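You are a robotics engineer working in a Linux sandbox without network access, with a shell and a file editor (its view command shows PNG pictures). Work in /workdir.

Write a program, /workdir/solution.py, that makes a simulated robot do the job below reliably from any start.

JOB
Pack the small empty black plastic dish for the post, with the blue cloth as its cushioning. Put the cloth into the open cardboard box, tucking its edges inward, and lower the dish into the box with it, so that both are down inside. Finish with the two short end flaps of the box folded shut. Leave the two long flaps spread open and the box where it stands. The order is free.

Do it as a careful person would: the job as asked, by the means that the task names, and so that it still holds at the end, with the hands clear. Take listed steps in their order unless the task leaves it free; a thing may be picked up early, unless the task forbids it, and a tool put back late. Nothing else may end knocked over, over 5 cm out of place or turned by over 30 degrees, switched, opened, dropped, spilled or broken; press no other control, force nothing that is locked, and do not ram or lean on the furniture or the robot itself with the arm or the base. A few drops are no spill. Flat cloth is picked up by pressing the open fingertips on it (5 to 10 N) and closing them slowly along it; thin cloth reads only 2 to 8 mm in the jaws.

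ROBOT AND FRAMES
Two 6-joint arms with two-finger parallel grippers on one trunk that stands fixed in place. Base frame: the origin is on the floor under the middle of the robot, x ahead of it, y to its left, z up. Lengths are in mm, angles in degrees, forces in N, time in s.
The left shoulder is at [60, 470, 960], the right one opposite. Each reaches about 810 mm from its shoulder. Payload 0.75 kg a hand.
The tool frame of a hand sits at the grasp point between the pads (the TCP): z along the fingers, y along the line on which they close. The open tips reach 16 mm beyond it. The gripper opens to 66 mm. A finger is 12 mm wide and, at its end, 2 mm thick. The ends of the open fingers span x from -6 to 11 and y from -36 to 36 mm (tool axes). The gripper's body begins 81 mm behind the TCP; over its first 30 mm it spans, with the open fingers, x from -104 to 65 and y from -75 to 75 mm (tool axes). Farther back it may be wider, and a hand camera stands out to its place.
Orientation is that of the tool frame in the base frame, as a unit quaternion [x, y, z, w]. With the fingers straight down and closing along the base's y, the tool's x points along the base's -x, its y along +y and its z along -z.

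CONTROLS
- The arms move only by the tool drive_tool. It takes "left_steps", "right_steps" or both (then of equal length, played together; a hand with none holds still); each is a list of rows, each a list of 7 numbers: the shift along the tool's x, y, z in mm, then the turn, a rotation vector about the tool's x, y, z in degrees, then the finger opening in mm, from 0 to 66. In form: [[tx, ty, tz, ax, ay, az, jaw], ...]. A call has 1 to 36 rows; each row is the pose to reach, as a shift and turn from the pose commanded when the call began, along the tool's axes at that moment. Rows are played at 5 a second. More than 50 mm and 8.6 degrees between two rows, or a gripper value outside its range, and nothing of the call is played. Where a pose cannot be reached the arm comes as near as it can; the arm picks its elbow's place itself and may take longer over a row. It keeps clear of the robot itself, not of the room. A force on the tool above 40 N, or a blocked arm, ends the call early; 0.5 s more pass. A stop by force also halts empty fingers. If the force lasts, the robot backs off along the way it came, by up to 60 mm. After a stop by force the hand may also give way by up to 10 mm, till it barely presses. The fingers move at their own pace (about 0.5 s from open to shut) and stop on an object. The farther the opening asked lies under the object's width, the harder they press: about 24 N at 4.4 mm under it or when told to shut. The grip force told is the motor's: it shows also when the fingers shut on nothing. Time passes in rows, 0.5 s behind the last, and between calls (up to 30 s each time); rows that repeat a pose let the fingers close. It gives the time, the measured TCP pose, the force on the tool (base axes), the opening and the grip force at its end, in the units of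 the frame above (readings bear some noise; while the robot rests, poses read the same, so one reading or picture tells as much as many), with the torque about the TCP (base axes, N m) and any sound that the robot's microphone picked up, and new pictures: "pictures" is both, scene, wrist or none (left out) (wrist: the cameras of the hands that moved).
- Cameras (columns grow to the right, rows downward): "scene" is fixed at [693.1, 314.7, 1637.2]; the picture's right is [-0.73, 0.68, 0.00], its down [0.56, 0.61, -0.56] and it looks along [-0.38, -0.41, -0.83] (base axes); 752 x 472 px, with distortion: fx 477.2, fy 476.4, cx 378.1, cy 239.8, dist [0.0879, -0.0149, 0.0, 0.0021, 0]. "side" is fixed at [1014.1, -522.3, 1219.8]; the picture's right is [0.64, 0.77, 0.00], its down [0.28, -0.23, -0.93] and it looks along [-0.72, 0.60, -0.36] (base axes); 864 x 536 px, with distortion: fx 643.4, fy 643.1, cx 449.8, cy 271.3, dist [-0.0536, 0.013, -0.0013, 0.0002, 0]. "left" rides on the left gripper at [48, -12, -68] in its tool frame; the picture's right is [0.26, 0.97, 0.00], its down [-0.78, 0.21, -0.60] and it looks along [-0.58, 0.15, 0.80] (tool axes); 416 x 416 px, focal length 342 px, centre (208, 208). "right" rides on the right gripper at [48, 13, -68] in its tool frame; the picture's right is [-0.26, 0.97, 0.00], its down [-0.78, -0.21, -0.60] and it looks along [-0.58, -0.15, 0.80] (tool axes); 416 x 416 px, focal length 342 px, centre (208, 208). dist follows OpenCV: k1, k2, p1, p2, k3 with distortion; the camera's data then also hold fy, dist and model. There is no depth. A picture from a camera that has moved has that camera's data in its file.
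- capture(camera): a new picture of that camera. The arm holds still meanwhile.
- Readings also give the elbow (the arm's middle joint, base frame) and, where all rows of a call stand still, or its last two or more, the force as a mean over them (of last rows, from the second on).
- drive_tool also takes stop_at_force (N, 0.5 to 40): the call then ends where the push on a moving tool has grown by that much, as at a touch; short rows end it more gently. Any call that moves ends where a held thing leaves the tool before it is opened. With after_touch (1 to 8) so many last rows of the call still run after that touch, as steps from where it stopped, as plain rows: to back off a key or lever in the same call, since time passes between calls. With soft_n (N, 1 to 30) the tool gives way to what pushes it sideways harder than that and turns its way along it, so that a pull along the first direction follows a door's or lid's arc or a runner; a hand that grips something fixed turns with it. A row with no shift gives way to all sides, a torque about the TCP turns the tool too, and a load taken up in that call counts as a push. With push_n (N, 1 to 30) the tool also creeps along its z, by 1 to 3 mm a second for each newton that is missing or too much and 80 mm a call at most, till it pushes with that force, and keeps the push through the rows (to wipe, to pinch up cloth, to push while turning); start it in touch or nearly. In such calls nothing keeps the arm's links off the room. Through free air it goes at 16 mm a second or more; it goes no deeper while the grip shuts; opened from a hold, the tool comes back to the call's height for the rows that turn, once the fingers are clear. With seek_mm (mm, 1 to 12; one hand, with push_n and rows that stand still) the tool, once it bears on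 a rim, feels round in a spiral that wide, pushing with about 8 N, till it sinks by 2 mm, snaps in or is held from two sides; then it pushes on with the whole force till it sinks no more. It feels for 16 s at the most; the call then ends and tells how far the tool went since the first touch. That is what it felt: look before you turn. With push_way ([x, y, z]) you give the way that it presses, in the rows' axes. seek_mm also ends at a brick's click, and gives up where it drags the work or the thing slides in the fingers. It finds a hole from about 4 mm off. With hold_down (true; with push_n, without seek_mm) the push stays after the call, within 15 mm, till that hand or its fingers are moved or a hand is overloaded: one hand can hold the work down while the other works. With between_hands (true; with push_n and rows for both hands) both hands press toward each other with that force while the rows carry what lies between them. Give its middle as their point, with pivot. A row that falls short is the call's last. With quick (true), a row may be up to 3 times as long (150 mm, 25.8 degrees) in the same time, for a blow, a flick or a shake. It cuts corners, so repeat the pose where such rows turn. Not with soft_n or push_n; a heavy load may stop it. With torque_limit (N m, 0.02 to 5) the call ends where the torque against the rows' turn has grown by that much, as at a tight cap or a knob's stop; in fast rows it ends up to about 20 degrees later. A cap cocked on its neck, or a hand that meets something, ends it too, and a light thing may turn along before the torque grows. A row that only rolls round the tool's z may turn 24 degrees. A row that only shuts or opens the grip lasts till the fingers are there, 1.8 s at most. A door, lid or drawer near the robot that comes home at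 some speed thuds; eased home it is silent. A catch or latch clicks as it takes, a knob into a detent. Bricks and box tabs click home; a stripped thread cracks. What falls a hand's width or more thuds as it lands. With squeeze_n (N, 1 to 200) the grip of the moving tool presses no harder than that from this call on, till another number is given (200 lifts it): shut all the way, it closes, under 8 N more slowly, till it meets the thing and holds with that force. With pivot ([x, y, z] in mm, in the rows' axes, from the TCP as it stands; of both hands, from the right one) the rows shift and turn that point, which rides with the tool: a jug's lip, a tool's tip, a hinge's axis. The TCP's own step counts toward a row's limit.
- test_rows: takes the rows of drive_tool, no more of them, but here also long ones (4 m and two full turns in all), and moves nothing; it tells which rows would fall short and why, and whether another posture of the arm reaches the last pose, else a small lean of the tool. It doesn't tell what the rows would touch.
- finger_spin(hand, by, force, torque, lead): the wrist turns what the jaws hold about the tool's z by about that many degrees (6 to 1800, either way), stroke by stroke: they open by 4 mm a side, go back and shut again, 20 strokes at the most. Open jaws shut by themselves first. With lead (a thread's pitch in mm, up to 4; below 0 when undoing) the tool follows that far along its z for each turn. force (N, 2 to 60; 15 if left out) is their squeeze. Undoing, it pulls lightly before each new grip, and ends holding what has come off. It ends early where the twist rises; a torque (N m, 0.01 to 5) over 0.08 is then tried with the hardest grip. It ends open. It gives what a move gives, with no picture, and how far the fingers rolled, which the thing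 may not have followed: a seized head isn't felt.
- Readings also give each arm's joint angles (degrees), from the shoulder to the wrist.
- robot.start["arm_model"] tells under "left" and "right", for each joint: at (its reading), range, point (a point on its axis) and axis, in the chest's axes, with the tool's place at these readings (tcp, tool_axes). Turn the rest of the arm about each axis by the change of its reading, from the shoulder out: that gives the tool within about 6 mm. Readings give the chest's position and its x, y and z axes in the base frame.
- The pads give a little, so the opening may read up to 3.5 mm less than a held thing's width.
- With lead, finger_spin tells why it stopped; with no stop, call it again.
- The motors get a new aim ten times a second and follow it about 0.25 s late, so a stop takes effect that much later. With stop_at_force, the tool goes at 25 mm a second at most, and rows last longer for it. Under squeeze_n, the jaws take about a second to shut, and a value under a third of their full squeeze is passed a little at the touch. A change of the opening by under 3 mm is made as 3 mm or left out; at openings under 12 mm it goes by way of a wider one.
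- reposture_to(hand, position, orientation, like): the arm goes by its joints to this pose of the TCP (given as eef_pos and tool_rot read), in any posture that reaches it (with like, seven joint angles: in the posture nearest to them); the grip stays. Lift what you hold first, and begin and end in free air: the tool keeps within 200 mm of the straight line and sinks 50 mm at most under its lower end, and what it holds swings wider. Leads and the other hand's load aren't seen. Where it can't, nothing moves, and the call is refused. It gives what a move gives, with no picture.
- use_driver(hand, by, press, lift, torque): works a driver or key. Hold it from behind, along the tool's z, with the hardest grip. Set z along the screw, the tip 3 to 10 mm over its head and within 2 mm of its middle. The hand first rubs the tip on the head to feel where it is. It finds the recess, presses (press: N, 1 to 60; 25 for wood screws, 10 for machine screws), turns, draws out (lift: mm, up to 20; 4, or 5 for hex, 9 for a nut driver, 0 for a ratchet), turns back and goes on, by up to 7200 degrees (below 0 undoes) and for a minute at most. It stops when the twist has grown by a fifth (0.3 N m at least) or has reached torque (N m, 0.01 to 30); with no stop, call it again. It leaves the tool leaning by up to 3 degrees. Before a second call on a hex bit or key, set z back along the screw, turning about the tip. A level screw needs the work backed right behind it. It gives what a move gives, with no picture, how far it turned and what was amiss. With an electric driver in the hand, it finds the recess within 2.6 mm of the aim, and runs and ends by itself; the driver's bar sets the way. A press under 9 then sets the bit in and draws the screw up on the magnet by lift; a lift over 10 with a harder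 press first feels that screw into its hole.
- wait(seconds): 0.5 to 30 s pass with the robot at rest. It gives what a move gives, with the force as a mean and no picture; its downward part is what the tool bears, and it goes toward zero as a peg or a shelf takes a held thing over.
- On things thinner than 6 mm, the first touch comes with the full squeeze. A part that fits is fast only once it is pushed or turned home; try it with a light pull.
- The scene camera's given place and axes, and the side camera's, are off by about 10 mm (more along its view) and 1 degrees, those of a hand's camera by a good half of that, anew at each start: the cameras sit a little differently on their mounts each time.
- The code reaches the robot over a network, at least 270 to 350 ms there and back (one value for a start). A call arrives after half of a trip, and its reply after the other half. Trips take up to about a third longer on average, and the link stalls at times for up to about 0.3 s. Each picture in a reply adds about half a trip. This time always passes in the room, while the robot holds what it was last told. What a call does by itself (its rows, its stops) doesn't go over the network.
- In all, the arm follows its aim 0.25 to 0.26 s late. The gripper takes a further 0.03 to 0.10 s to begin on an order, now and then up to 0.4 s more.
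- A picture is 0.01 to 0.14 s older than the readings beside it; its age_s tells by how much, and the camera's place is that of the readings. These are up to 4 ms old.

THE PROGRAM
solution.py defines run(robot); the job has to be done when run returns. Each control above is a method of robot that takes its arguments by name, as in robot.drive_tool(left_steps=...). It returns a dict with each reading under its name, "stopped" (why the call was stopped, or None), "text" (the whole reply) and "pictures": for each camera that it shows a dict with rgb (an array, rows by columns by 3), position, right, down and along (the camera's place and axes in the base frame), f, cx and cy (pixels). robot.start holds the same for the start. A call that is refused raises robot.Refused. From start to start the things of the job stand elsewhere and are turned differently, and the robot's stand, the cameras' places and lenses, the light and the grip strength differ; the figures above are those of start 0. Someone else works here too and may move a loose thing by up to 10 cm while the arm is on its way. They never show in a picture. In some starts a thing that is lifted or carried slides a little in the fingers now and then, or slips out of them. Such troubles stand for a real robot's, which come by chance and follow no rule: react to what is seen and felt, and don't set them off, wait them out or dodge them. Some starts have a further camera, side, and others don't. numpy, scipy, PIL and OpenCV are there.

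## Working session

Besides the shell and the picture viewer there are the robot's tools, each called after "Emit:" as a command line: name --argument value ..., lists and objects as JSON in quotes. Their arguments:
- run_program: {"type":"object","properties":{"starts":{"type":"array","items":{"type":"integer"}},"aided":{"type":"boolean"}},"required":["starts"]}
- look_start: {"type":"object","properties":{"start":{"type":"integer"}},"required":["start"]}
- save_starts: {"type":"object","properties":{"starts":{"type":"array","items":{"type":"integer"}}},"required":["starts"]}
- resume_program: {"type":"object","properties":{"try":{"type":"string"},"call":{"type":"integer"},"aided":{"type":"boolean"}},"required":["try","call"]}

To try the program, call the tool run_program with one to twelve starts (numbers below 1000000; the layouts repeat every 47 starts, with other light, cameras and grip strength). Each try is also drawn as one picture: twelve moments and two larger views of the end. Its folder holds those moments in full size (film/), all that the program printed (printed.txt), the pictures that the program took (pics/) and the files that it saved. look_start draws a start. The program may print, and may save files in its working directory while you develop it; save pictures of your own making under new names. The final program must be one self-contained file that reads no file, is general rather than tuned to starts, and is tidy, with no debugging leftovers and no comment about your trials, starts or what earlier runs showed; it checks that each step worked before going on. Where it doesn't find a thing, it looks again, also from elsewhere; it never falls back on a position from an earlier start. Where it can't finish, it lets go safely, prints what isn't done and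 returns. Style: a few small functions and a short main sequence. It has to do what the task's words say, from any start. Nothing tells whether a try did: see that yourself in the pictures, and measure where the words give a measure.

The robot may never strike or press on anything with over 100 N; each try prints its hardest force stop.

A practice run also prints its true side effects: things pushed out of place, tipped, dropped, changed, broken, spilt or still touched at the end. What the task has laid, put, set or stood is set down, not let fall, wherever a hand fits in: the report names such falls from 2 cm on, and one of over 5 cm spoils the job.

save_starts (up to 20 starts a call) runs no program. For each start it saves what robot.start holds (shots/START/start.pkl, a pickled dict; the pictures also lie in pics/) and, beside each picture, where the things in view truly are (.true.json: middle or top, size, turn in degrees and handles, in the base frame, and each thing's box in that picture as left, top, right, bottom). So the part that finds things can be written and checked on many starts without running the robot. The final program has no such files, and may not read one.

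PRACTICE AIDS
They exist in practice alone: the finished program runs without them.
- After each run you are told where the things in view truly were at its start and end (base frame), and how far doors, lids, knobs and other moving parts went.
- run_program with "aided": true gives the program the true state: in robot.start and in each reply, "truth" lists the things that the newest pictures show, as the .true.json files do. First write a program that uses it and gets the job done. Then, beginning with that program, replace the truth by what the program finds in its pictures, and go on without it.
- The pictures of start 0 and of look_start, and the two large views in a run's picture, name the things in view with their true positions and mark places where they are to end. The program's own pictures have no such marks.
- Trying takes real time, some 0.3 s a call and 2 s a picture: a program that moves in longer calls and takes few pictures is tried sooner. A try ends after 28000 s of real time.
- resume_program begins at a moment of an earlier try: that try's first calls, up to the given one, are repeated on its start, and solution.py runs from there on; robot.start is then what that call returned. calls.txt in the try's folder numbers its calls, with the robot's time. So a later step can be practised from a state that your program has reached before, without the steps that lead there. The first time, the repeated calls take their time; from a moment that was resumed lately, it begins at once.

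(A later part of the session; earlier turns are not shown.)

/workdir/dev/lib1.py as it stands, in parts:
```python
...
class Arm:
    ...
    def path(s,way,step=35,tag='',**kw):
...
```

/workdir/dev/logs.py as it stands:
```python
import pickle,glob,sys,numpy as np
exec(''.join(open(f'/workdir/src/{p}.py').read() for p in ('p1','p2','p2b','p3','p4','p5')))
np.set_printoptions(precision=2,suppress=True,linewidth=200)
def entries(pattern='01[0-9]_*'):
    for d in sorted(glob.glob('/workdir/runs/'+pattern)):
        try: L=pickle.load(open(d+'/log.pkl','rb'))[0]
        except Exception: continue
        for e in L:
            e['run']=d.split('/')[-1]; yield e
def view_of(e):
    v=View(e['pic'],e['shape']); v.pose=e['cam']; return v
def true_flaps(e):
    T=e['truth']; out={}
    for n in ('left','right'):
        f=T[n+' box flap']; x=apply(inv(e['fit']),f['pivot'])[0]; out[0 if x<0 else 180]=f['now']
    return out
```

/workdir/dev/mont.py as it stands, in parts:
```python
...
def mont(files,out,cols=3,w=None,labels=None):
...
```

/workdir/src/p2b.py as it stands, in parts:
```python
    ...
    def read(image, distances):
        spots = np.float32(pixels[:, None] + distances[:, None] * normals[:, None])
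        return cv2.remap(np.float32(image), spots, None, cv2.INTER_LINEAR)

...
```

```bash
cd /workdir; for s in 121 123 117; do echo == $s; grep -v '^\s*$' runs/022_start$s/printed.txt | grep -v TRUE | sed -n '/^#3[7-9]/,/^#5[0-3]/p' | cut -c1-420 | head -24; done
```

```text
== 121
#37 l move<lower_dish t=100/357 at=[372. -10. 836.] err=[-2.1  1.2  5.7] F=[-0.  3.  7.] jaw=2.5/22.1 
#38 l grip<release t=102/368 at=[372. -10. 836.] err=[-2.1  1.3  5.8] F=[-10.  14.  -2.] jaw=13.7/0.0 
#39 l move<release t=104/371 at=[372.  -9. 936.] err=[-0.8 -2.4  4.6] F=[ 0. -3. -7.] jaw=13.7/0.0 
#40 l cross<travel t=110/377 at=[ 280.  410. 1099.] err=[-1.3 -1.6  6.6] F=[ 8. -3.  4.] jaw=66.1/0.0 
#41 r cross<travel t=113/381 at=[ 329. -106. 1070.] err=[2.8 1.3 0.8] F=[-14. -20. -13.] jaw=66.1/0.0 
   match 042_right 9x4 score=0.81 at=[413.4 -60.4] yaw=137
   fit 042_right at=[414.6 -60.4] yaw=135.8 error=[ 2.7  4.  -0.3] share=0.97
   in box 0.15 -7.926583299717628
   plan right {'nudged': '[381. -28. 835.] 0', 'middle': '[415. -60. 851.] 0'}
#43 r cross<travel t=117/388 at=[397. -44. 930.] err=[-3.3  1.2 11.1] F=[6. 8. 6.] jaw=0.0/17.7 
#44 r move<bed_dish t=122/401 at=[415. -60. 848.] err=[  0.4  -1.9 -12.9] F=[20. 25. -3.] jaw=0.0/17.3 
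   TEXT ["right joints allow a turn about the tool's z of: [170.0, -170.0]"]
#46 r press<bed_dish t=126/439 at=[415. -60. 848.] err=[  5.6   3.7 -40.8] F=[ 1.  2. 16.] jaw=0.0/16.8 
#48 r move<bed_dish t=130/459 at=[415. -60. 930.] err=[ -1.5  -2.7 -38.5] F=[-2. -3. -8.] jaw=0.0/17.6 
Trouble: the right hand did not arrive
#50 r grip<release t=132/461 at=[413. -63. 892.] err=[-0.2  0.6  1.3] F=[-2. -1.  0.] jaw=30.1/0.0 
== 123
#37 l move<lower_dish t=98/411 at=[457.  24. 831.] err=[-2.   0.2  5.9] F=[ 4. -3. 10.] jaw=2.2/32.6 
#38 l grip<release t=99/423 at=[457.  24. 831.] err=[-1.6  0.3  4.7] F=[ 10. -11.   2.] jaw=14.3/0.0 
#39 l move<release t=102/425 at=[453.  28. 931.] err=[-2.1 -1.9  0.9] F=[ 2. -3. -8.] jaw=14.3/0.1 
#40 l cross<travel t=106/429 at=[ 280.  410. 1092.] err=[-1.5 -0.9  1.2] F=[11. -5.  5.] jaw=66.0/0.1 
#41 r cross<travel t=108/432 at=[ 341.  -70. 1071.] err=[-0.6  1.   1.3] F=[-16. -24. -15.] jaw=66.0/0.1 
   match 042_right 9x4 score=0.82 at=[414.   -5.3] yaw=43
   fit 042_right at=[414.1  -3.9] yaw=41.8 error=[1.9 0.5 1.3] share=0.95
   in box 0.15 -32.08808042125419
   plan right {'nudged': '[449.  27. 835.] 14', 'middle': '[414.  -4. 851.] 1'}
#43 r cross<travel t=112/436 at=[414.  -4. 931.] err=[-0.6 -0.1 -0.6] F=[-16. -21.  -4.] jaw=0.0/25.3 
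#44 r move<bed_dish t=118/446 at=[414.  -4. 849.] err=[ 1.2  1.8 -0.5] F=[ 2.  3. -7.] jaw=0.0/25.9 
   TEXT ["right joints allow a turn about the tool's z of: [170.0, -170.0]"]
#46 r press<bed_dish t=122/456 at=[414.  -4. 849.] err=[  4.    7.4 -47.2] F=[6. 6. 8.] jaw=0.0/25.3 
#48 r move<bed_dish t=125/471 at=[414.  -4. 931.] err=[ -1.2  -4.6 -35.4] F=[ 4.  3. -8.] jaw=0.0/25.4 
Trouble: the right hand did not arrive
#50 r grip<release t=127/473 at=[413.  -8. 896.] err=[0.8 1.5 7.4] F=[16. 22.  1.] jaw=30.1/0.1 
== 117
#37 l cross<travel t=98/387 at=[368. -46. 954.] err=[ 2.7 -3.2  1.8] F=[-4.  7.  1.] jaw=1.7/32.3 
#38 l move<lower_dish t=101/402 at=[368. -46. 829.] err=[-1.6  1.6  5.9] F=[-17.  28.   2.] jaw=1.7/33.0 
#39 l grip<release t=102/411 at=[368. -46. 829.] err=[-1.9  2.1  2.9] F=[-13.  23.  -0.] jaw=13.7/0.0 
#40 l move<release t=105/414 at=[360. -46. 928.] err=[-3.1 -0.8  4.8] F=[ 15. -30.   2.] jaw=13.7/0.0 
#41 l cross<travel t=109/418 at=[ 280.  410. 1090.] err=[-1.   0.2 -1.9] F=[12. -5.  6.] jaw=66.1/0.1 
#42 r cross<travel t=112/421 at=[ 282. -158. 1054.] err=[-0.1  0.7  5.4] F=[ -8. -14.  -8.] jaw=66.1/0.1 
   match 043_right 9x4 score=0.82 at=[ 363.  -123.9] yaw=-106
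   fit 043_right at=[ 362.3 -124. ] yaw=73.8 error=[19.2  0.1 -0. ] share=0.93
   in box 0.15 4.578241430700447
   plan right {'nudged': '[ 349. -168.  835.] 2', 'middle': '[ 362. -123.  851.] 2'}
#44 r cross<travel t=115/426 at=[ 355. -150.  914.] err=[-2.6 -1.6 -2.5] F=[3. 3. 6.] jaw=0.0/25.7 
#45 r move<bed_dish t=120/462 at=[ 362. -123.  832.] err=[5.8 1.3 1.1] F=[-11. -13.   1.] jaw=0.0/25.4 
   TEXT ["right joints allow a turn about the tool's z of: [170.0, -170.0]"]
#47 r press<bed_dish t=125/511 at=[ 362. -123.  832.] err=[11.2  6.3 -4.2] F=[-2. -5. 16.] jaw=0.0/25.6 
#49 r move<bed_dish t=127/541 at=[ 362. -123.  914.] err=[ -3.3  -2.1 -16.4] F=[-1. -2. -8.] jaw=0.0/25.8 
#51 r cross<travel t=130/544 at=[ 281. -182. 1053.] err=[  0.3   2.4 -12. ] F=[11. 12.  2.] jaw=65.8/0.0 
```

```bash
cd /workdir/dev; python3 beds.py '022_*'
```

```text
(no output)
```

View /workdir/dev/beds.png

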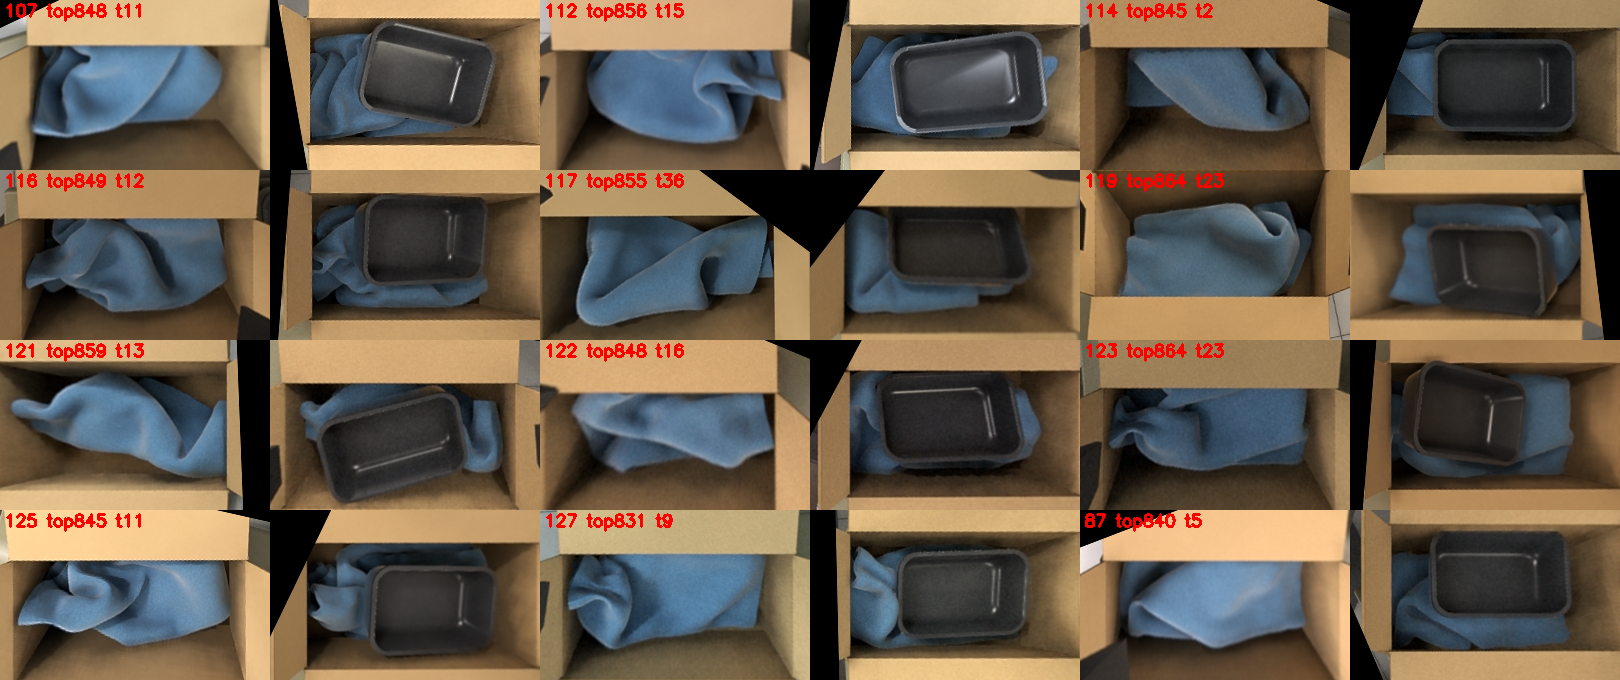

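```bash
cd /workdir; cat > dev/t21.py <<'EOF'
import re,glob,numpy as np,sys
R=[]
for d in sorted(glob.glob('runs/0[12][0-9]_*')):
    if d[5:8]<'014' or d[5:8] in('016','017','018','019','020'): continue
    t=open(d+'/printed.txt').read()
    m=re.findall(r"'laid': '\[\s*([-\d.]+)\s+([-\d.]+)\s+([-\d.]+)\]",t)
    if not m: continue
    laid=np.array([float(v) for v in m[-1]])
    for g in re.findall(r"TRUE box \[([-\d.]+), ([-\d.]+), [-\d.]+\] ([-\d.]+) \d+ flaps \[([-\d.]+), ([-\d.]+), .*?'dish', \[.*?\], '\[(.*?)\]', ([-\d.]+), (\d+), \[([\d.]+), ([\d.]+)\]\) \('cloth', '\[(.*?)\]', ([\d.]+)",t):
        dz=np.array([float(v) for v in g[5].split()]); c=np.array([float(v) for v in g[10].split()])
        if abs(dz[0])<60 and abs(dz[1])<30 and dz[2]<75:
            yaw=np.radians(float(g[2])); s=np.sign((laid[:2]-[float(g[0]),float(g[1])])@[np.cos(yaw),np.sin(yaw)])
            R.append((s*dz[0],abs(dz[1]),dz[2],float(g[9]),int(g[7]),s*c[0],c[2],d[5:])); break
R.sort()
for r in R: print('toward lump %4.0f |y| %2.0f mid %2.0f top %3.0f tilt %2d  cloth x %3.0f z %2.0f %s'%r)
EOF
python3 dev/t21.py; head -50 dev/v2.py dev/v3.py; wc -l dev/e?.py dev/x?.py
```

```text
toward lump  -32 |y| 11 mid 71 top 858 tilt  8  cloth x -27 z 27 021_start75
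toward lump  -25 |y|  2 mid 44 top 845 tilt 19  cloth x  45 z 33 015_start10
toward lump  -24 |y|  7 mid 50 top 854 tilt 20  cloth x  30 z 29 014_start13
toward lump  -23 |y| 10 mid 57 top 853 tilt 13  cloth x  -9 z 24 015_start4
toward lump  -21 |y| 12 mid 55 top 861 tilt 25  cloth x  12 z 24 015_start13
toward lump  -19 |y| 10 mid 54 top 851 tilt 13  cloth x  23 z 25 015_start16
toward lump  -19 |y|  2 mid 53 top 838 tilt  5  cloth x  -7 z 26 014_start10
toward lump  -18 |y|  7 mid 49 top 854 tilt 23  cloth x  40 z 28 014_start2
toward lump  -18 |y| 13 mid 50 top 834 tilt  3  cloth x  10 z 23 015_start2
toward lump  -16 |y|  7 mid 52 top 845 tilt 11  cloth x   7 z 23 022_start125
toward lump  -16 |y|  3 mid 58 top 845 tilt  7  cloth x   8 z 25 021_start62
toward lump  -16 |y| 12 mid 56 top 842 tilt  5  cloth x   8 z 24 021_start68
toward lump  -16 |y|  9 mid 57 top 864 tilt 23  cloth x -13 z 23 022_start119
toward lump  -13 |y|  1 mid 44 top 838 tilt 14  cloth x  46 z 29 014_start7
toward lump  -12 |y|  3 mid 52 top 842 tilt 11  cloth x  10 z 23 021_start78
toward lump  -10 |y|  4 mid 43 top 831 tilt  9  cloth x  24 z 25 022_start127
toward lump   -9 |y|  8 mid 53 top 851 tilt 15  cloth x  30 z 25 014_start15
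toward lump   -9 |y|  4 mid 68 top 856 tilt  6  cloth x  -0 z 25 014_start5
toward lump   -9 |y| 12 mid 59 top 855 tilt 14  cloth x  13 z 25 021_start51
toward lump   -8 |y| 10 mid 53 top 844 tilt 10  cloth x  -1 z 24 015_start43
toward lump   -8 |y|  8 mid 52 top 856 tilt 21  cloth x  33 z 26 014_start19
toward lump   -8 |y| 16 mid 50 top 848 tilt 15  cloth x  27 z 26 014_start3
toward lump   -8 |y|  8 mid 54 top 848 tilt 11  cloth x  18 z 23 022_start107
toward lump   -7 |y|  9 mid 54 top 848 tilt 16  cloth x  -4 z 22 022_start122
toward lump   -7 |y|  1 mid 59 top 853 tilt 11  cloth x   7 z 25 015_start5
toward lump   -6 |y| 12 mid 53 top 844 tilt 18  cloth x   4 z 26 015_start21
toward lump   -4 |y| 16 mid 54 top 849 tilt 12  cloth x  14 z 24 022_start116
toward lump   -4 |y|  9 mid 48 top 842 tilt 15  cloth x  20 z 26 015_start9
toward lump   -4 |y|  1 mid 55 top 844 tilt  8  cloth x  34 z 26 014_start0
toward lump   -0 |y|  5 mid 55 top 841 tilt  7  cloth x  -1 z 25 014_start16
toward lump    0 |y| 15 mid 57 top 840 tilt  5  cloth x  -5 z 22 022_start87
toward lump    2 |y| 11 mid 55 top 847 tilt 10  cloth x  12 z 23 015_start26
toward lump    2 |y|  4 mid 45 top 836 tilt 13  cloth x -35 z 32 015_start7
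toward lump    4 |y| 12 mid 51 top 855 tilt 36  cloth x  -9 z 26 022_start117
toward lump    5 |y| 14 mid 54 top 837 tilt  2  cloth x   4 z 21 021_start73
toward lump    6 |y|  4 mid 62 top 845 tilt  2  cloth x  -0 z 23 022_start114
toward lump    8 |y|  2 mid 64 top 859 tilt 13  cloth x   5 z 27 022_start121
toward lump    8 |y|  4 mid 59 top 856 tilt 15  cloth x  15 z 24 022_start112
toward lump    8 |y|  5 mid 66 top 856 tilt 12  cloth x  -2 z 27 021_start65
toward lump    9 |y|  5 mid 53 top 853 tilt 17  cloth x  11 z 25 021_start84
toward lump   10 |y| 14 mid 58 top 849 tilt  9  cloth x  -0 z 22 014_start26
toward lump   11 |y|  1 mid 57 top 852 tilt 15  cloth x  -8 z 21 021_start81
toward lump   12 |y|  1 mid 54 top 841 tilt  6  cloth x  -6 z 23 021_start53
toward lump   14 |y|  8 mid 63 top 859 tilt 16  cloth x  26 z 26 014_start9
toward lump   24 |y|  7 mid 63 top 848 tilt  8  cloth x   2 z 25 015_start0
toward lump   31 |y|  5 mid 57 top 852 tilt 12  cloth x  18 z 24 021_start60
toward lump   31 |y|  9 mid 61 top 864 tilt 23  cloth x   6 z 24 022_start123
==> dev/v2.py <==

_SNAP = ("release", "lay_cloth")
STARTS = [0, 2, 5, 7, 9, 10, 13, 15, 16, 19, 3, 26]
VARS = [dict(FACE=180, ENTRY=0, BACK=-50), dict(FACE=180, ENTRY=-20, BACK=-85), dict(FACE=0, ENTRY=-30, BACK=-70)]
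def _variant(n):
    V = VARS[STARTS.index(n) % len(VARS)]; globals().update(V)
    print("start", n, V)
def fold_flaps(bench): pass
_cw = cloth_ways
def cloth_ways(*a):
    return _cw(*a)

==> dev/v3.py <==

_SNAP = ("release",)
STARTS = [0, 2, 5, 7, 9, 10, 13, 4, 16, 21, 43, 26]
LONG = (-45, 245), (10, 220), (55, 180), (85, 135), (82, 72)
VARS = [dict(FACE=0, ENTRY=-30, BACK=-75, LAYING=LONG, TAIL=0), dict(FACE=0, ENTRY=-30, BACK=-75, LAYING=LONG, INSET=16, TAIL=12), dict(FACE=90, ENTRY=-30, BACK=-75, TAIL=0)]
def _variant(n):
    V = VARS[STARTS.index(n) % len(VARS)]; globals().update(V)
    print("start", n, "variant", STARTS.index(n) % len(VARS))
def fold_flaps(bench): pass
def cloth_in_box(bench, _n=[0]): _n[0] += 1; return float(_n[0] > 1)
_B = []
_bi = Bench.__init__
def _bi2(s, r): _bi(s, r); _B.append(s)
Bench.__init__ = _bi2
_pl0 = plan
def plan(ways, n):
    global SEAT
    r = _pl0(ways, n)
    if "laid" in r[1]: SEAT = -TAIL * np.sign(apply(inv(_B[0].places["box"]), r[1]["laid"][:3, 3])[0])
    return r
_lc = lay_cloth
def lay_cloth(bench): bench.search("box"); _lc(bench)
   24 dev/e1.py
   35 dev/e2.py
   28 dev/e3.py
   15 dev/e4.py
   46 dev/x1.py
   78 dev/x2.py
  226 total
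```

```bash
cd /workdir; ls runs/014_start0/pics runs/014_start2/pics | grep png | tr '\n' ' '; head -1 runs/014_start*/printed.txt | grep -v '^$' | tr '\n' ' '; cat dev/x2.py | head -80
```

```text
000_left.png 000_right.png 000_scene.png 000_side.png 001_scene.png 005_right.png 006_scene.png 008_right.png 011_right.png 013_side.png 016_side.png 019_side.png 021_side.png 023_side.png 026_side.png 028_side.png 031_side.png 033_side.png 036_side.png 038_side.png 041_right.png 044_right.png 046_right.png 047_scene.png 051_left.png 054_left.png 057_left.png 066_side.png 068_side.png 072_right.png 000_left.png 000_right.png 000_scene.png 000_side.png 001_scene.png 005_right.png 006_scene.png 008_right.png 011_right.png 014_side.png 016_side.png 019_side.png 021_side.png 023_side.png 026_side.png 028_side.png 031_side.png 033_side.png 036_side.png 038_side.png 041_side.png 043_right.png 046_right.png 048_right.png 049_scene.png 053_left.png 056_left.png 059_left.png 068_side.png 071_side.png 075_right.png ==> runs/014_start0/printed.txt <== start 0 {'FACE': 180, 'ENTRY': 0, 'BACK': -50} ==> runs/014_start10/printed.txt <== start 10 {'FACE': 0, 'ENTRY': -30, 'BACK': -70} ==> runs/014_start13/printed.txt <== start 13 {'FACE': 180, 'ENTRY': 0, 'BACK': -50} ==> runs/014_start15/printed.txt <== start 15 {'FACE': 180, 'ENTRY': -20, 'BACK': -85} ==> runs/014_start16/printed.txt <== start 16 {'FACE': 0, 'ENTRY': -30, 'BACK': -70} ==> runs/014_start19/printed.txt <== start 19 {'FACE': 180, 'ENTRY': 0, 'BACK': -50} ==> runs/014_start2/printed.txt <== start 2 {'FACE': 180, 'ENTRY': -20, 'BACK': -85} ==> runs/014_start26/printed.txt <== start 26 {'FACE': 0, 'ENTRY': -30, 'BACK': -70} ==> runs/014_start3/printed.txt <== start 3 {'FACE': 180, 'ENTRY': -20, 'BACK': -85} ==> runs/014_start5/printed.txt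 <== start 5 {'FACE': 0, 'ENTRY': -30, 'BACK': -70} ==> runs/014_start7/printed.txt <== start 7 {'FACE': 180, 'ENTRY': 0, 'BACK': -50} ==> runs/014_start9/printed.txt <== start 9 {'FACE': 180, 'ENTRY': -20, 'BACK': -85} 

_SNAP=("lay_x", "press_x")
def hover_ok(bench, arm, name):
    view = bench.view(arm)
    _LOG.append(dict(tag=view.tag, pic=view.pic, shape=view.shape0, hand=arm.read_pose(), error=arm.error, pose=bench.places[name], hover=name, cam=view.pose, boxpose=bench.places["box"], truth=dict(_T)))
    t = _T["wiping cloth" if name == "cloth" else "small plastic tub"]
    return norm(bench.places[name][:2, 3] - t["centre"][:2]) < 28
def pack_x(bench, V):
    bench.search("cloth")
    arm = bench.nearest_arm("cloth", "box")
    bench.inspect(arm, "box")
    for _ in range(2):
        bench.inspect(arm, "cloth")
        box, cloth, obstacles = bench.places["box"], bench.places["cloth"], bench.obstacles()
        def way(edge, flip, end, x, y, lean, pitch, tilt):
            hand = turn(Z, V['ridge'] + flip) @ turn(Y, 20 * lean) @ DOWN
            pinch = cloth @ turn(Z, edge) @ shift(V['at'] + 2 * x, 8 * y, 3) @ hand @ shift(z=-TIP)
            laid = box @ turn(Z, end + V['dir']) @ shift(V['path'][-1][0], 0, V['path'][-1][1]) @ turn([15 * tilt, 15 * pitch, 0]) @ turn(Z, V['face'] + V['ridge'] + flip) @ DOWN
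            return {"pinch": (pinch, WIDE, obstacles), "laid": (laid, 20, obstacles)}
        _, _, poses = plan([(arm, partial(way, *c)) for c in product((0, 90, 180, 270), (0, 180), (0, 180))], 5)
        arm.travel(shift(z=70) @ poses["pinch"])
        if hover_ok(bench, arm, "cloth"): break
    pinch_cloth(arm, poses["pinch"])
    hang = norm(apply(cloth, CLOTH_SHAPE[0]) - apply(poses["pinch"], TIP * Z), axis=1).max()
    lay_x(bench, arm, poses["laid"], hang, V)
    bench.inspect(arm, "box")
def lay_x(bench, arm, laid, hang, V):
    box = bench.places["box"] @ turn(Z, V['dir'])
    if apply(inv(box), laid[:3, 3])[0] < 0: box = box @ turn(Z, 180)
    at = lambda x, y, z: shift(*apply(box, (x, y, z)) - laid[:3, 3]) @ laid
    g = RIM + hang - 45; x0 = V['x0']
    arm.travel(at(x0, 0, RIM + hang + 35), TABLE + RIM + hang + 60)
    if V['dir'] == 0: arm.move(at(x0, 0, g), at(x0, 60, g), at(x0, -60, g), at(x0, 0, g), at(V['path'][0][0], 0, hang + V['path'][0][1]), step=25)
    arm.move(*[at(x, 0, z if z > 40 else hang + z) for x, z in V['path']], step=20)
    arm.grip(20); arm.move(shift(z=110) @ laid)
def dish_x(bench):
    bench.search("dish")
    _, arm, _ = plan(dish_ways(bench, bench.arms), 7)
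    bench.inspect(arm, "box")
    for _ in range(2):
        bench.inspect(arm, "dish")
        _, _, poses = plan(dish_ways(bench, [arm]), 7)
        arm.travel(poses["above"], TRAVEL - 30)
        if hover_ok(bench, arm, "dish"): break
    arm.move(poses["pinch"], jaw=36, step=15)
    arm.grip(0)
    arm.move(shift(z=50) @ poses["pinch"], step=15)
    arm.travel(shift(z=130) @ poses["seated"], TRAVEL - 20)
    hover_ok(bench, arm, "dish")
    arm.move(poses["seated"], step=12)
    arm.grip(14)
    arm.move(poses["seated"] @ shift(z=-35), shift(z=60) @ poses["seated"] @ shift(z=-35), step=12)
    press_x(bench, arm)
    bench.inspect(arm, "box")
def press_x(bench, arm):
    here = arm.pose(); box = bench.places["box"]
    at = lambda z: arm.eased(shift(*apply(box, (0, 0, z + TIP)) - here[:3, 3]) @ here)
    arm.move(at(RIM + 20), jaw=0)
    arm.move(at(FLOOR + 40), step=15)
    arm.drive([[0] * 7] * 15, push_n=6, push_way=(arm.pose()[:3, :3].T @ -Z).tolist())
    arm.move(at(RIM + 20), step=8)
LONG = dict(dir=0, x0=-40, path=[(-100, 5), (-50, -25), (40, 185), (88, 125), (80, 72)])
CROSS = dict(dir=90, x0=-75, path=[(-70, 330), (-30, 260), (30, 170), (32, 75)])
VARS = [dict(LONG, at=105, ridge=0, face=0), dict(LONG, at=105, ridge=0, face=180), dict(LONG, at=85, ridge=90, face=0),
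        dict(LONG, at=85, ridge=90, face=180), dict(CROSS, at=85, ridge=90, face=180), dict(CROSS, at=85, ridge=90, face=0)]
STARTS = [1, 3, 6, 8, 9, 10, 11, 12, 13, 14, 15, 16]
def run(robot):
    V = VARS[STARTS.index(KEY[tuple(robot.start["left_eef_pos"])]) % len(VARS)]; print(V)
    bench = Bench(robot)
    try:
        bench.search("box")
        pack_x(bench, V)
        dish_x(bench)
        for end in bench.flaps:
            fold_flap(bench, end)
    finally:
        print("\n" * 2500)
```

```bash
cd /workdir; cat > dev/t22.py <<'EOF'
import sys,glob,cv2,json,numpy as np
sys.path.insert(0,'dev'); from mont import mont
ims=[];lab=[]
for run in sys.argv[2:]:
    fs=sorted(glob.glob(f'runs/{run}/pics/*_side.png'))
    for f in [fs[int(i)] for i in sys.argv[1].split(',')]:
        im=cv2.imread(f); b=(im[...,0].astype(int)-im[...,2]>45)&(im[...,0]>90)
        n,l,st,c=cv2.connectedComponentsWithStats(np.uint8(b)); k=1+st[1:,4].argmax() if n>1 else 0
        x,y=np.int32(c[k]); im=cv2.copyMakeBorder(im,200,200,200,200,0)[y+200-140:y+200+140,x+200-130:x+200+130]
        ims.append(im); lab.append(run[4:]+' '+f[-12:-9])
mont(ims,'dev/m.png',len(sys.argv[1].split(',')),260,lab)
EOF
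python3 dev/t22.py 3,4,5,6,8,10 014_start0 014_start10 014_start16 014_start2
```

```text
(no output)
```

View /workdir/dev/m.png

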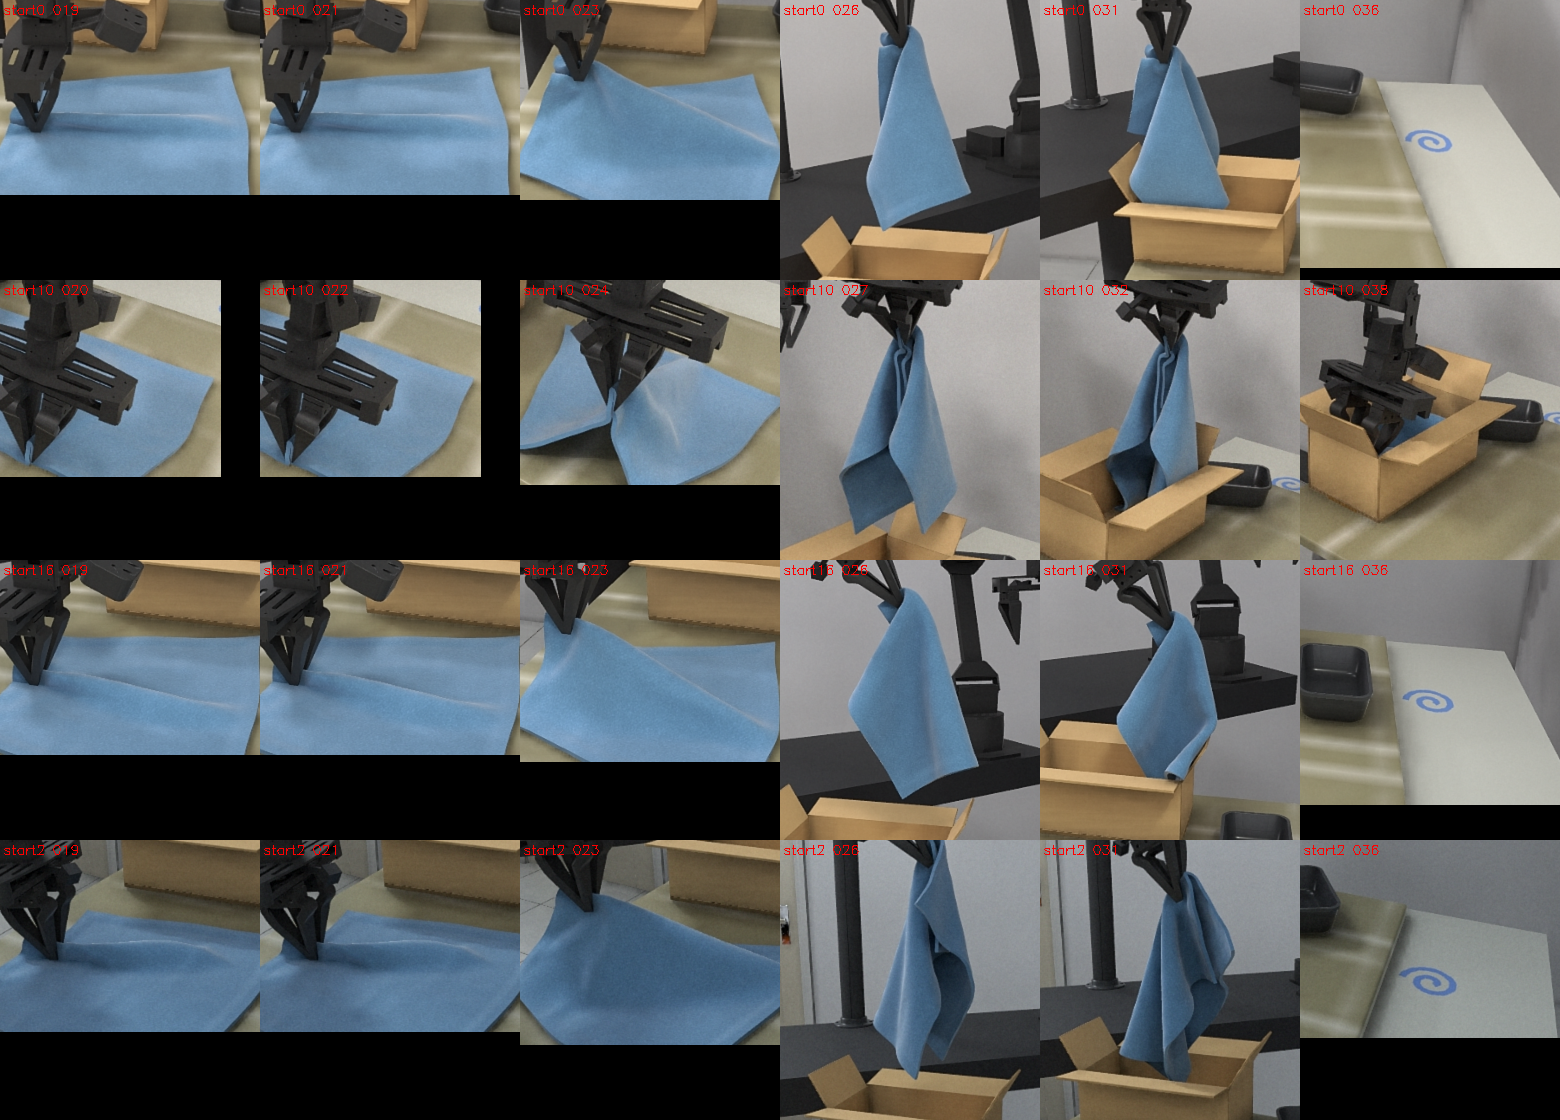

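```bash
cd /workdir/dev; python3 beds.py '01[24]_*'
```

```text
(no output)
```

View /workdir/dev/beds.png

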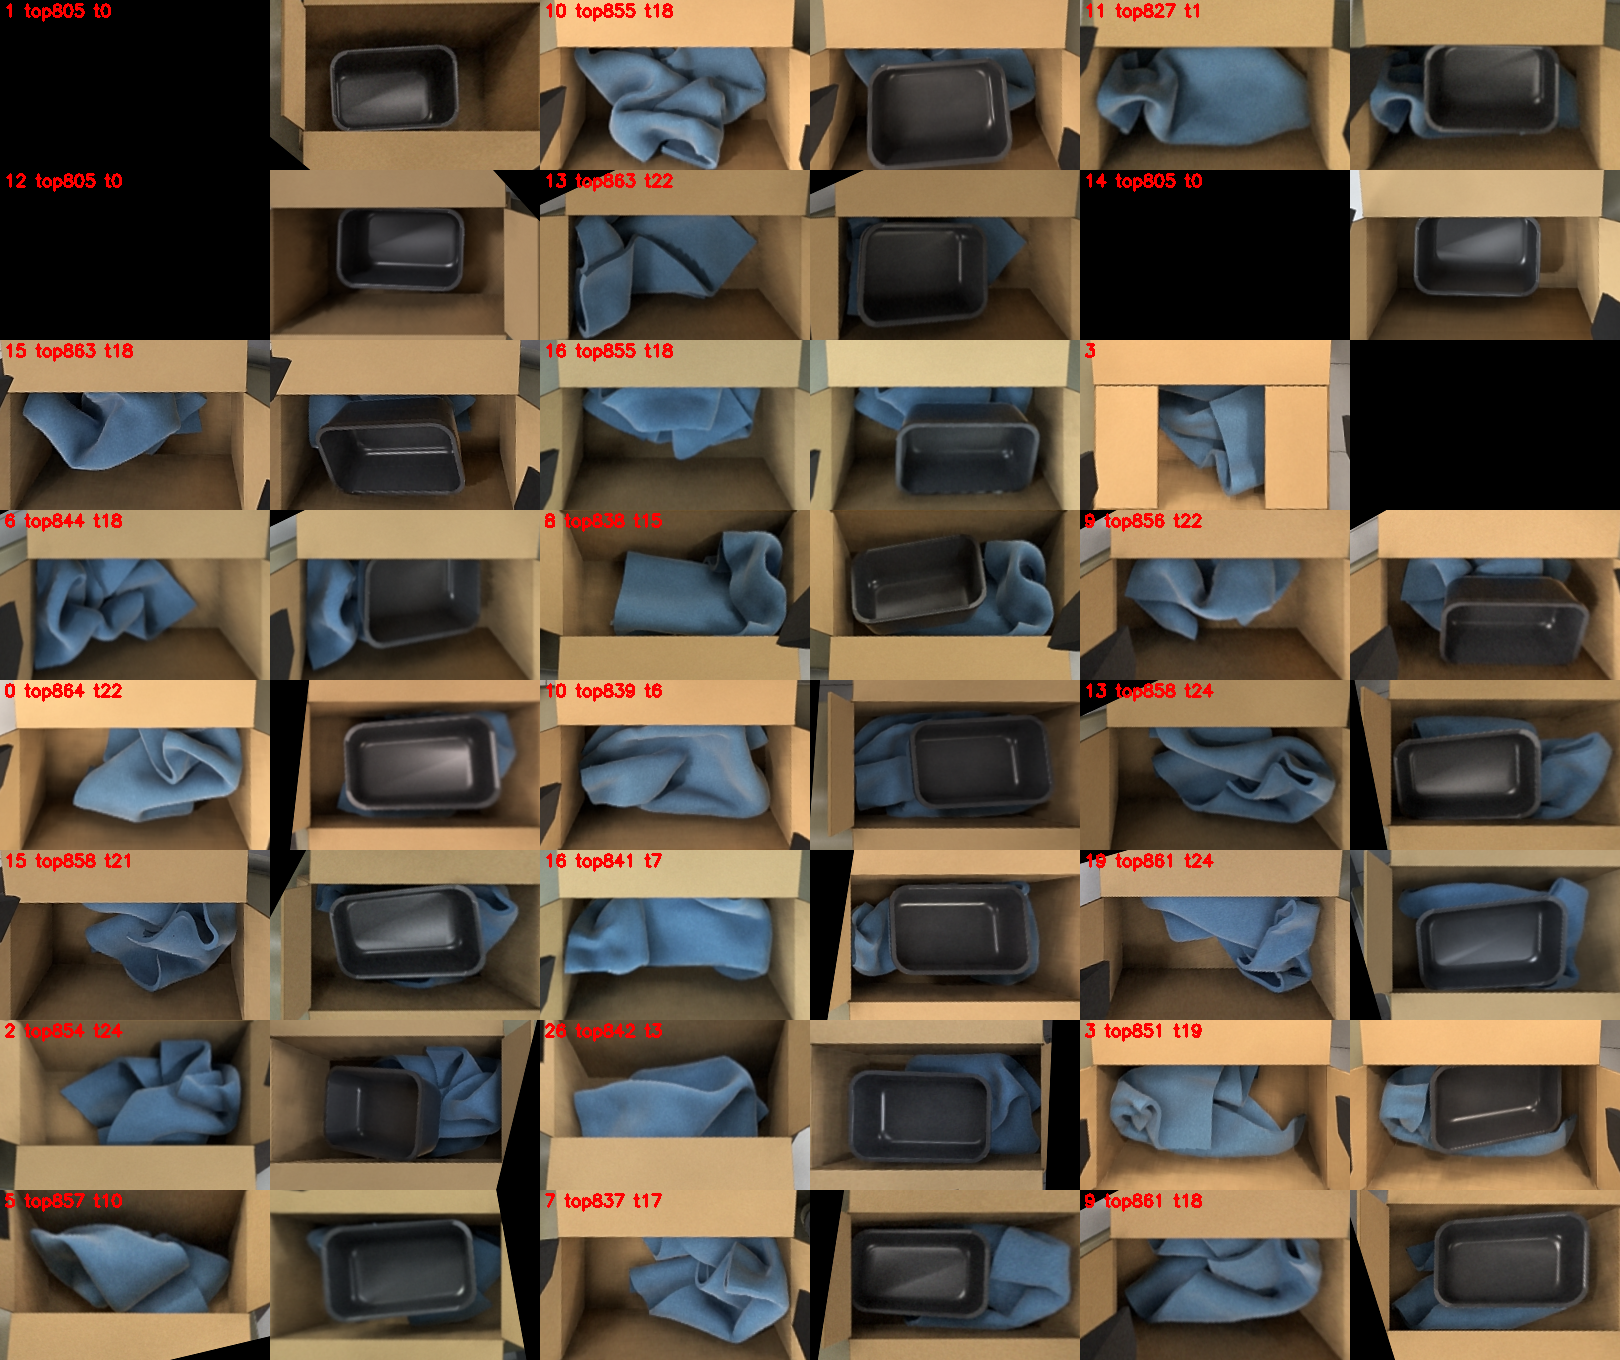

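```bash
cd /workdir; grep -v '^\s*$' runs/022_start119/printed.txt | sed -n '/^#6[0-9]/,$p' | grep -v -E 'match|TEXT' | sed -E "s/\('dish.*//" | cut -c1-200 | head -90
```

```text
#60 r cross<travel t=159/560 at=[ 282. -120. 1082.] err=[  4.2   3.3 -24.5] F=[11. 18.  5.] jaw=65.9/0.0 
   fit 061_right at=[357.8 -54.4] yaw=-146.1 error=[-8.8  2.4  0.6] share=0.91
      TRUE box [367.0, -42.0, 804.0] 33.0 0 flaps [-30.1, -30.1, -80.0, -80.0] 
   in box 0.15 21.493658041603247
   plan right {'astride': '[456.  10. 885.] 15', 'turned': '[425. -11. 871.] 41'}
#62 r cross<travel t=163/565 at=[ 338.  -77. 1082.] err=[-0.8  0.8  3.8] F=[-16. -22. -14.] jaw=65.9/0.0 
   fit 063_right at=[357.3 -49.9] yaw=-146.6 error=[-9.3  3.3  0.5] share=0.93
      TRUE box [367.0, -42.0, 804.0] 33.0 0 flaps [-30.1, -30.1, -80.0, -80.0] 
   flap 0 expected -30.0 reads -32
   plan right {'astride': '[457.  14. 885.] 16', 'turned': '[425.  -7. 871.] 41'}
#64 r cross<travel t=169/572 at=[445.   6. 947.] err=[-0.7 -2.4 -3.5] F=[3. 5. 6.] jaw=65.9/0.1 
#65 r move<fold_flap t=171/574 at=[457.  14. 895.] err=[ 0.1 -0.5  1.9] F=[-19. -23.  -2.] jaw=65.9/0.1 
#66 r move<fold_flap t=175/583 at=[435.  -1. 887.] err=[ 1.8 -0.4  3.9] F=[17. 22.  0.] jaw=1.9/32.8 
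#67 r move<fold_flap t=177/596 at=[425.  -7. 880.] err=[ 1.3 -1.2  1.5] F=[12. 17. -0.] jaw=1.9/33.2 
#68 r grip<fold_flap t=179/604 at=[425.  -7. 880.] err=[ 2.3 -1.6  2.2] F=[3. 5. 2.] jaw=19.8/0.1 
#69 r move<fold_flap t=181/605 at=[396. -26. 929.] err=[1.4 1.2 4.4] F=[ 9. 15. -4.] jaw=19.8/0.0 
#70 r cross<travel t=183/608 at=[422.  -9. 947.] err=[1.4 1.4 2.1] F=[-16. -20.  -5.] jaw=0.0/26.0 
#71 r move<fold_flap t=186/614 at=[410. -17. 875.] err=[-2.3 -2.5 -1.2] F=[14. 20. -3.] jaw=0.0/26.1 
#72 r press<fold_flap t=188/616 at=[410. -17. 875.] err=[-1.9 -2.1 -7.2] F=[ 3.  3. -0.] jaw=0.0/25.9 
#73 r move<fold_flap t=189/617 at=[410. -17. 943.] err=[ 1.7  0.8 -8.2] F=[-1. -0. -9.] jaw=0.0/26.1 
#74 r cross<travel t=194/622 at=[ 338.  -74. 1082.] err=[ 3.   3.2 -9.9] F=[-14. -22. -14.] jaw=65.9/0.0 
   fit 075_right at=[364.4 -44.2] yaw=-145.6 error=[-9.4  3.7  0.2] share=0.81
      TRUE box [370.0, -39.0, 804.0] 34.0 0 flaps [-30.1, 56.3, -80.0, -80.0] 
   flap 0 expected 90.0 reads 60
   plan right {'astride': '[ 266. -112.  879.] 0', 'turned': '[299. -89. 871.] 42'}
#76 r cross<travel t=198/627 at=[ 234. -154. 1082.] err=[-0.2 -3.9 -0.9] F=[ 9. 15.  8.] jaw=65.9/0.0 
   fit 077_right at=[373.8 -40.1] yaw=-145.6 error=[-20.4   5.7  -2.9] share=0.65
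      TRUE box [370.0, -39.0, 804.0] 34.0 0 flaps [-30.1, 56.3, -80.0, -80.0] 
   flap 180 expected -30.0 reads -38
   plan right {'astride': '[ 272. -111.  876.] 8', 'turned': '[308. -86. 871.] 41'}
#78 r cross<travel t=205/635 at=[ 266. -115.  950.] err=[-1.5  2.   4.9] F=[2. 2. 7.] jaw=65.9/0.0 
#79 r move<fold_flap t=206/637 at=[ 272. -111.  897.] err=[-0.8  1.  -1.2] F=[1. 3. 6.] jaw=65.9/0.1 
#80 r move<fold_flap t=209/644 at=[ 287. -100.  899.] err=[ 0.7  1.4 -1.1] F=[ -9. -13.   0.] jaw=1.9/33.1 
#81 r move<fold_flap t=212/666 at=[300. -95. 891.] err=[-0.1  1.4 -3.3] F=[-18. -23.   0.] jaw=1.9/32.8 
#82 r grip<fold_flap t=214/674 at=[300. -95. 891.] err=[ 0.2  0.9 -3. ] F=[1. 0. 0.] jaw=19.8/0.1 
#83 r move<fold_flap t=216/676 at=[329. -75. 939.] err=[ 1.7  2.6 -3.1] F=[-3. -4. -8.] jaw=19.8/0.1 
#84 r cross<travel t=218/679 at=[299. -95. 958.] err=[-0.4  0.2 -4.9] F=[12. 18.  2.] jaw=0.0/26.0 
#85 r move<fold_flap t=221/681 at=[311. -87. 886.] err=[2.9 4.3 5.8] F=[-1.  1.  5.] jaw=0.0/25.4 
#86 r press<fold_flap t=223/683 at=[311. -87. 886.] err=[ 3.9  5.3 -3.8] F=[3. 4. 6.] jaw=0.0/26.0 
#87 r move<fold_flap t=224/684 at=[311. -87. 954.] err=[-1.2 -0.9 -7.3] F=[ 0. -1. -8.] jaw=0.0/25.9 
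#88 r cross<travel t=229/688 at=[ 243. -149. 1093.] err=[ 0.6  0.6 -5.3] F=[ 0.  0. -9.] jaw=65.9/0.0 
   fit 089_right at=[344.8 -60.9] yaw=-147.3 error=[-19.4   5.2  -0.1] share=0.72
      TRUE box [353.0, -58.0, 804.0] 33.0 0 flaps [44.5, 56.4, -80.0, -80.0] 
   flap 180 expected 90.0 reads 86
Trouble: a short flap is not shut
#90 r cross<travel t=233/693 at=[ 280. -410. 1109.] err=[-0.3 -0.6  0.5] F=[11.  6.  7.] jaw=65.9/0.1 
   plan right {'astride': '[402. -25. 876.] 5', 'turned': '[412. -18. 871.] 41'}
#91 r cross<travel t=236/697 at=[ 327.  -86. 1092.] err=[0.3 0.6 1.5] F=[-15. -23. -15.] jaw=65.9/0.0 
   fit 092_right at=[346.1 -62.7] yaw=-147.1 error=[-10.1   3.9   0.3] share=0.87
      TRUE box [353.0, -58.0, 804.0] 33.0 0 flaps [44.5, 56.4, -80.0, -80.0] 
   flap 0 expected 60 reads 58
   plan right {'astride': '[404. -26. 876.] 5', 'turned': '[413. -20. 871.] 41'}
#93 r cross<travel t=242/704 at=[413. -20. 948.] err=[-3.9 -3.9 -3. ] F=[-6. -9.  1.] jaw=0.0/24.7 
#94 r move<fold_flap t=245/707 at=[401. -27. 876.] err=[ 1.7  0.7 -0.2] F=[19. 24.  0.] jaw=0.0/24.5 
#95 r press<fold_flap t=247/709 at=[401. -27. 876.] err=[ 1.5  1.5 -9.1] F=[14. 18.  1.] jaw=0.0/24.8 
#96 r move<fold_flap t=248/711 at=[401. -27. 944.] err=[ 0.7  3.1 -3.1] F=[-2. -4. -8.] jaw=0.0/24.9 
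#97 r cross<travel t=252/714 at=[ 328.  -87. 1083.] err=[ 1.3  3.6 -6.1] F=[ 2.  2. -7.] jaw=65.9/0.2 
   fit 098_right at=[343.5 -67.6] yaw=-147.0 error=[-9.2  3.   0.6] share=0.92
      TRUE box [353.0, -58.0, 804.0] 33.0 0 flaps [44.5, 85.7, -80.0, -80.0] 
   flap 0 expected 90.0 reads 92
   plan right {'astride': '[ 291. -104.  879.] 4', 'turned': '[ 277. -112.  871.] 41'}
#99 r cross<travel t=256/719 at=[ 214. -177. 1082.] err=[-1.7 -1.5  0.5] F=[ 8. 14.  8.] jaw=65.9/0.1 
   fit 100_right at=[339.9 -68.6] yaw=-147.3 error=[-12.5   3.6   1.4] share=0.78
      TRUE box [353.0, -58.0, 804.0] 33.0 0 flaps [44.5, 85.7, -80.0, -80.0] 
   flap 180 expected 86 reads 68
   plan right {'astride': '[ 284. -106.  879.] 3', 'turned': '[ 273. -113.  871.] 41'}
#101 r cross<travel t=262/727 at=[ 272. -113.  950.] err=[ 0.3 -0.6  2. ] F=[1. 2. 7.] jaw=0.0/25.4 
#102 r move<fold_flap t=265/729 at=[ 284. -106.  878.] err=[-1.   1.1  0.5] F=[ -8. -12.   2.] jaw=0.0/25.2 
#103 r press<fold_flap t=267/731 at=[ 284. -106.  878.] err=[ 1.8  4.8 -7. ] F=[0. 2. 6.] jaw=0.0/25.9 
#104 r move<fold_flap t=268/733 at=[ 284. -106.  946.] err=[-0.9 -1.2 -3.4] F=[-2. -2. -9.] jaw=0.0/25.9 
#105 r cross<travel t=273/737 at=[ 210. -178. 1085.] err=[-0.9 -0.6 -4. ] F=[ 2.  2. -7.] jaw=65.9/0.2 
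   fit 106_right at=[339.8 -67.9] yaw=-147.3 error=[-10.4   3.5   1.7] share=0.81
      TRUE box [353.0, -58.0, 804.0] 33.0 0 flaps [73.7, 85.7, -80.0, -80.0] 
   flap 180 expected 90.0 reads 72
Trouble: a short flap is not shut
#107 r cross<travel t=277/743 at=[ 280. -410. 1100.] err=[-1.1  0.9  0.5] F=[10.  4.  4.] jaw=65.9/0.0 
   plan right {'astride': '[392. -35. 877.] 3', 'turned': '[407. -25. 871.] 41'}
#108 r cross<travel t=280/746 at=[ 322.  -93. 1083.] err=[ 1.2 -2.3  2.5] F=[-12. -19. -12.] jaw=65.9/0.1 
   fit 109_right at=[341.2 -68.5] yaw=-147.0 error=[-8.4  2.7  1.1] share=0.97
      TRUE box [353.0, -58.0, 804.0] 33.0 0 flaps [73.7, 85.7, -80.0, -80.0] 
   flap 0 expected 92 reads 92
   plan right {'astride': '[ 287. -106.  879.] 4', 'turned': '[ 275. -113.  871.] 41'}
#110 r cross<travel t=285/751 at=[ 211. -178. 1081.] err=[ 0.6 -2.  -2.7] F=[ 7. 14.  7.] jaw=65.9/0.0 
   fit 111_right at=[340.9 -69.7] yaw=-147.0 error=[-9.   3.   1.6] share=0.87
      TRUE box [353.0, -58.0, 804.0] 33.0 0 flaps [73.7, 85.7, -80.0, -80.0] 
   flap 180 expected 72 reads 72
   plan right {'astride': '[ 286. -107.  879.] 3', 'turned': '[ 274. -114.  871.] 41'}
#112 r cross<travel t=291/757 at=[ 274. -115.  947.] err=[-1.1  2.5  4.4] F=[1. 2. 7.] jaw=0.0/25.3 
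#113 r move<fold_flap t=294/760 at=[ 285. -107.  875.] err=[0.2 1.8 0.9] F=[-6. -9.  2.] jaw=0.0/26.1 
#114 r press<fold_flap t=296/763 at=[ 285. -107.  875.] err=[ 3.   5.  -6.3] F=[1. 1. 6.] jaw=0.0/25.7 
```

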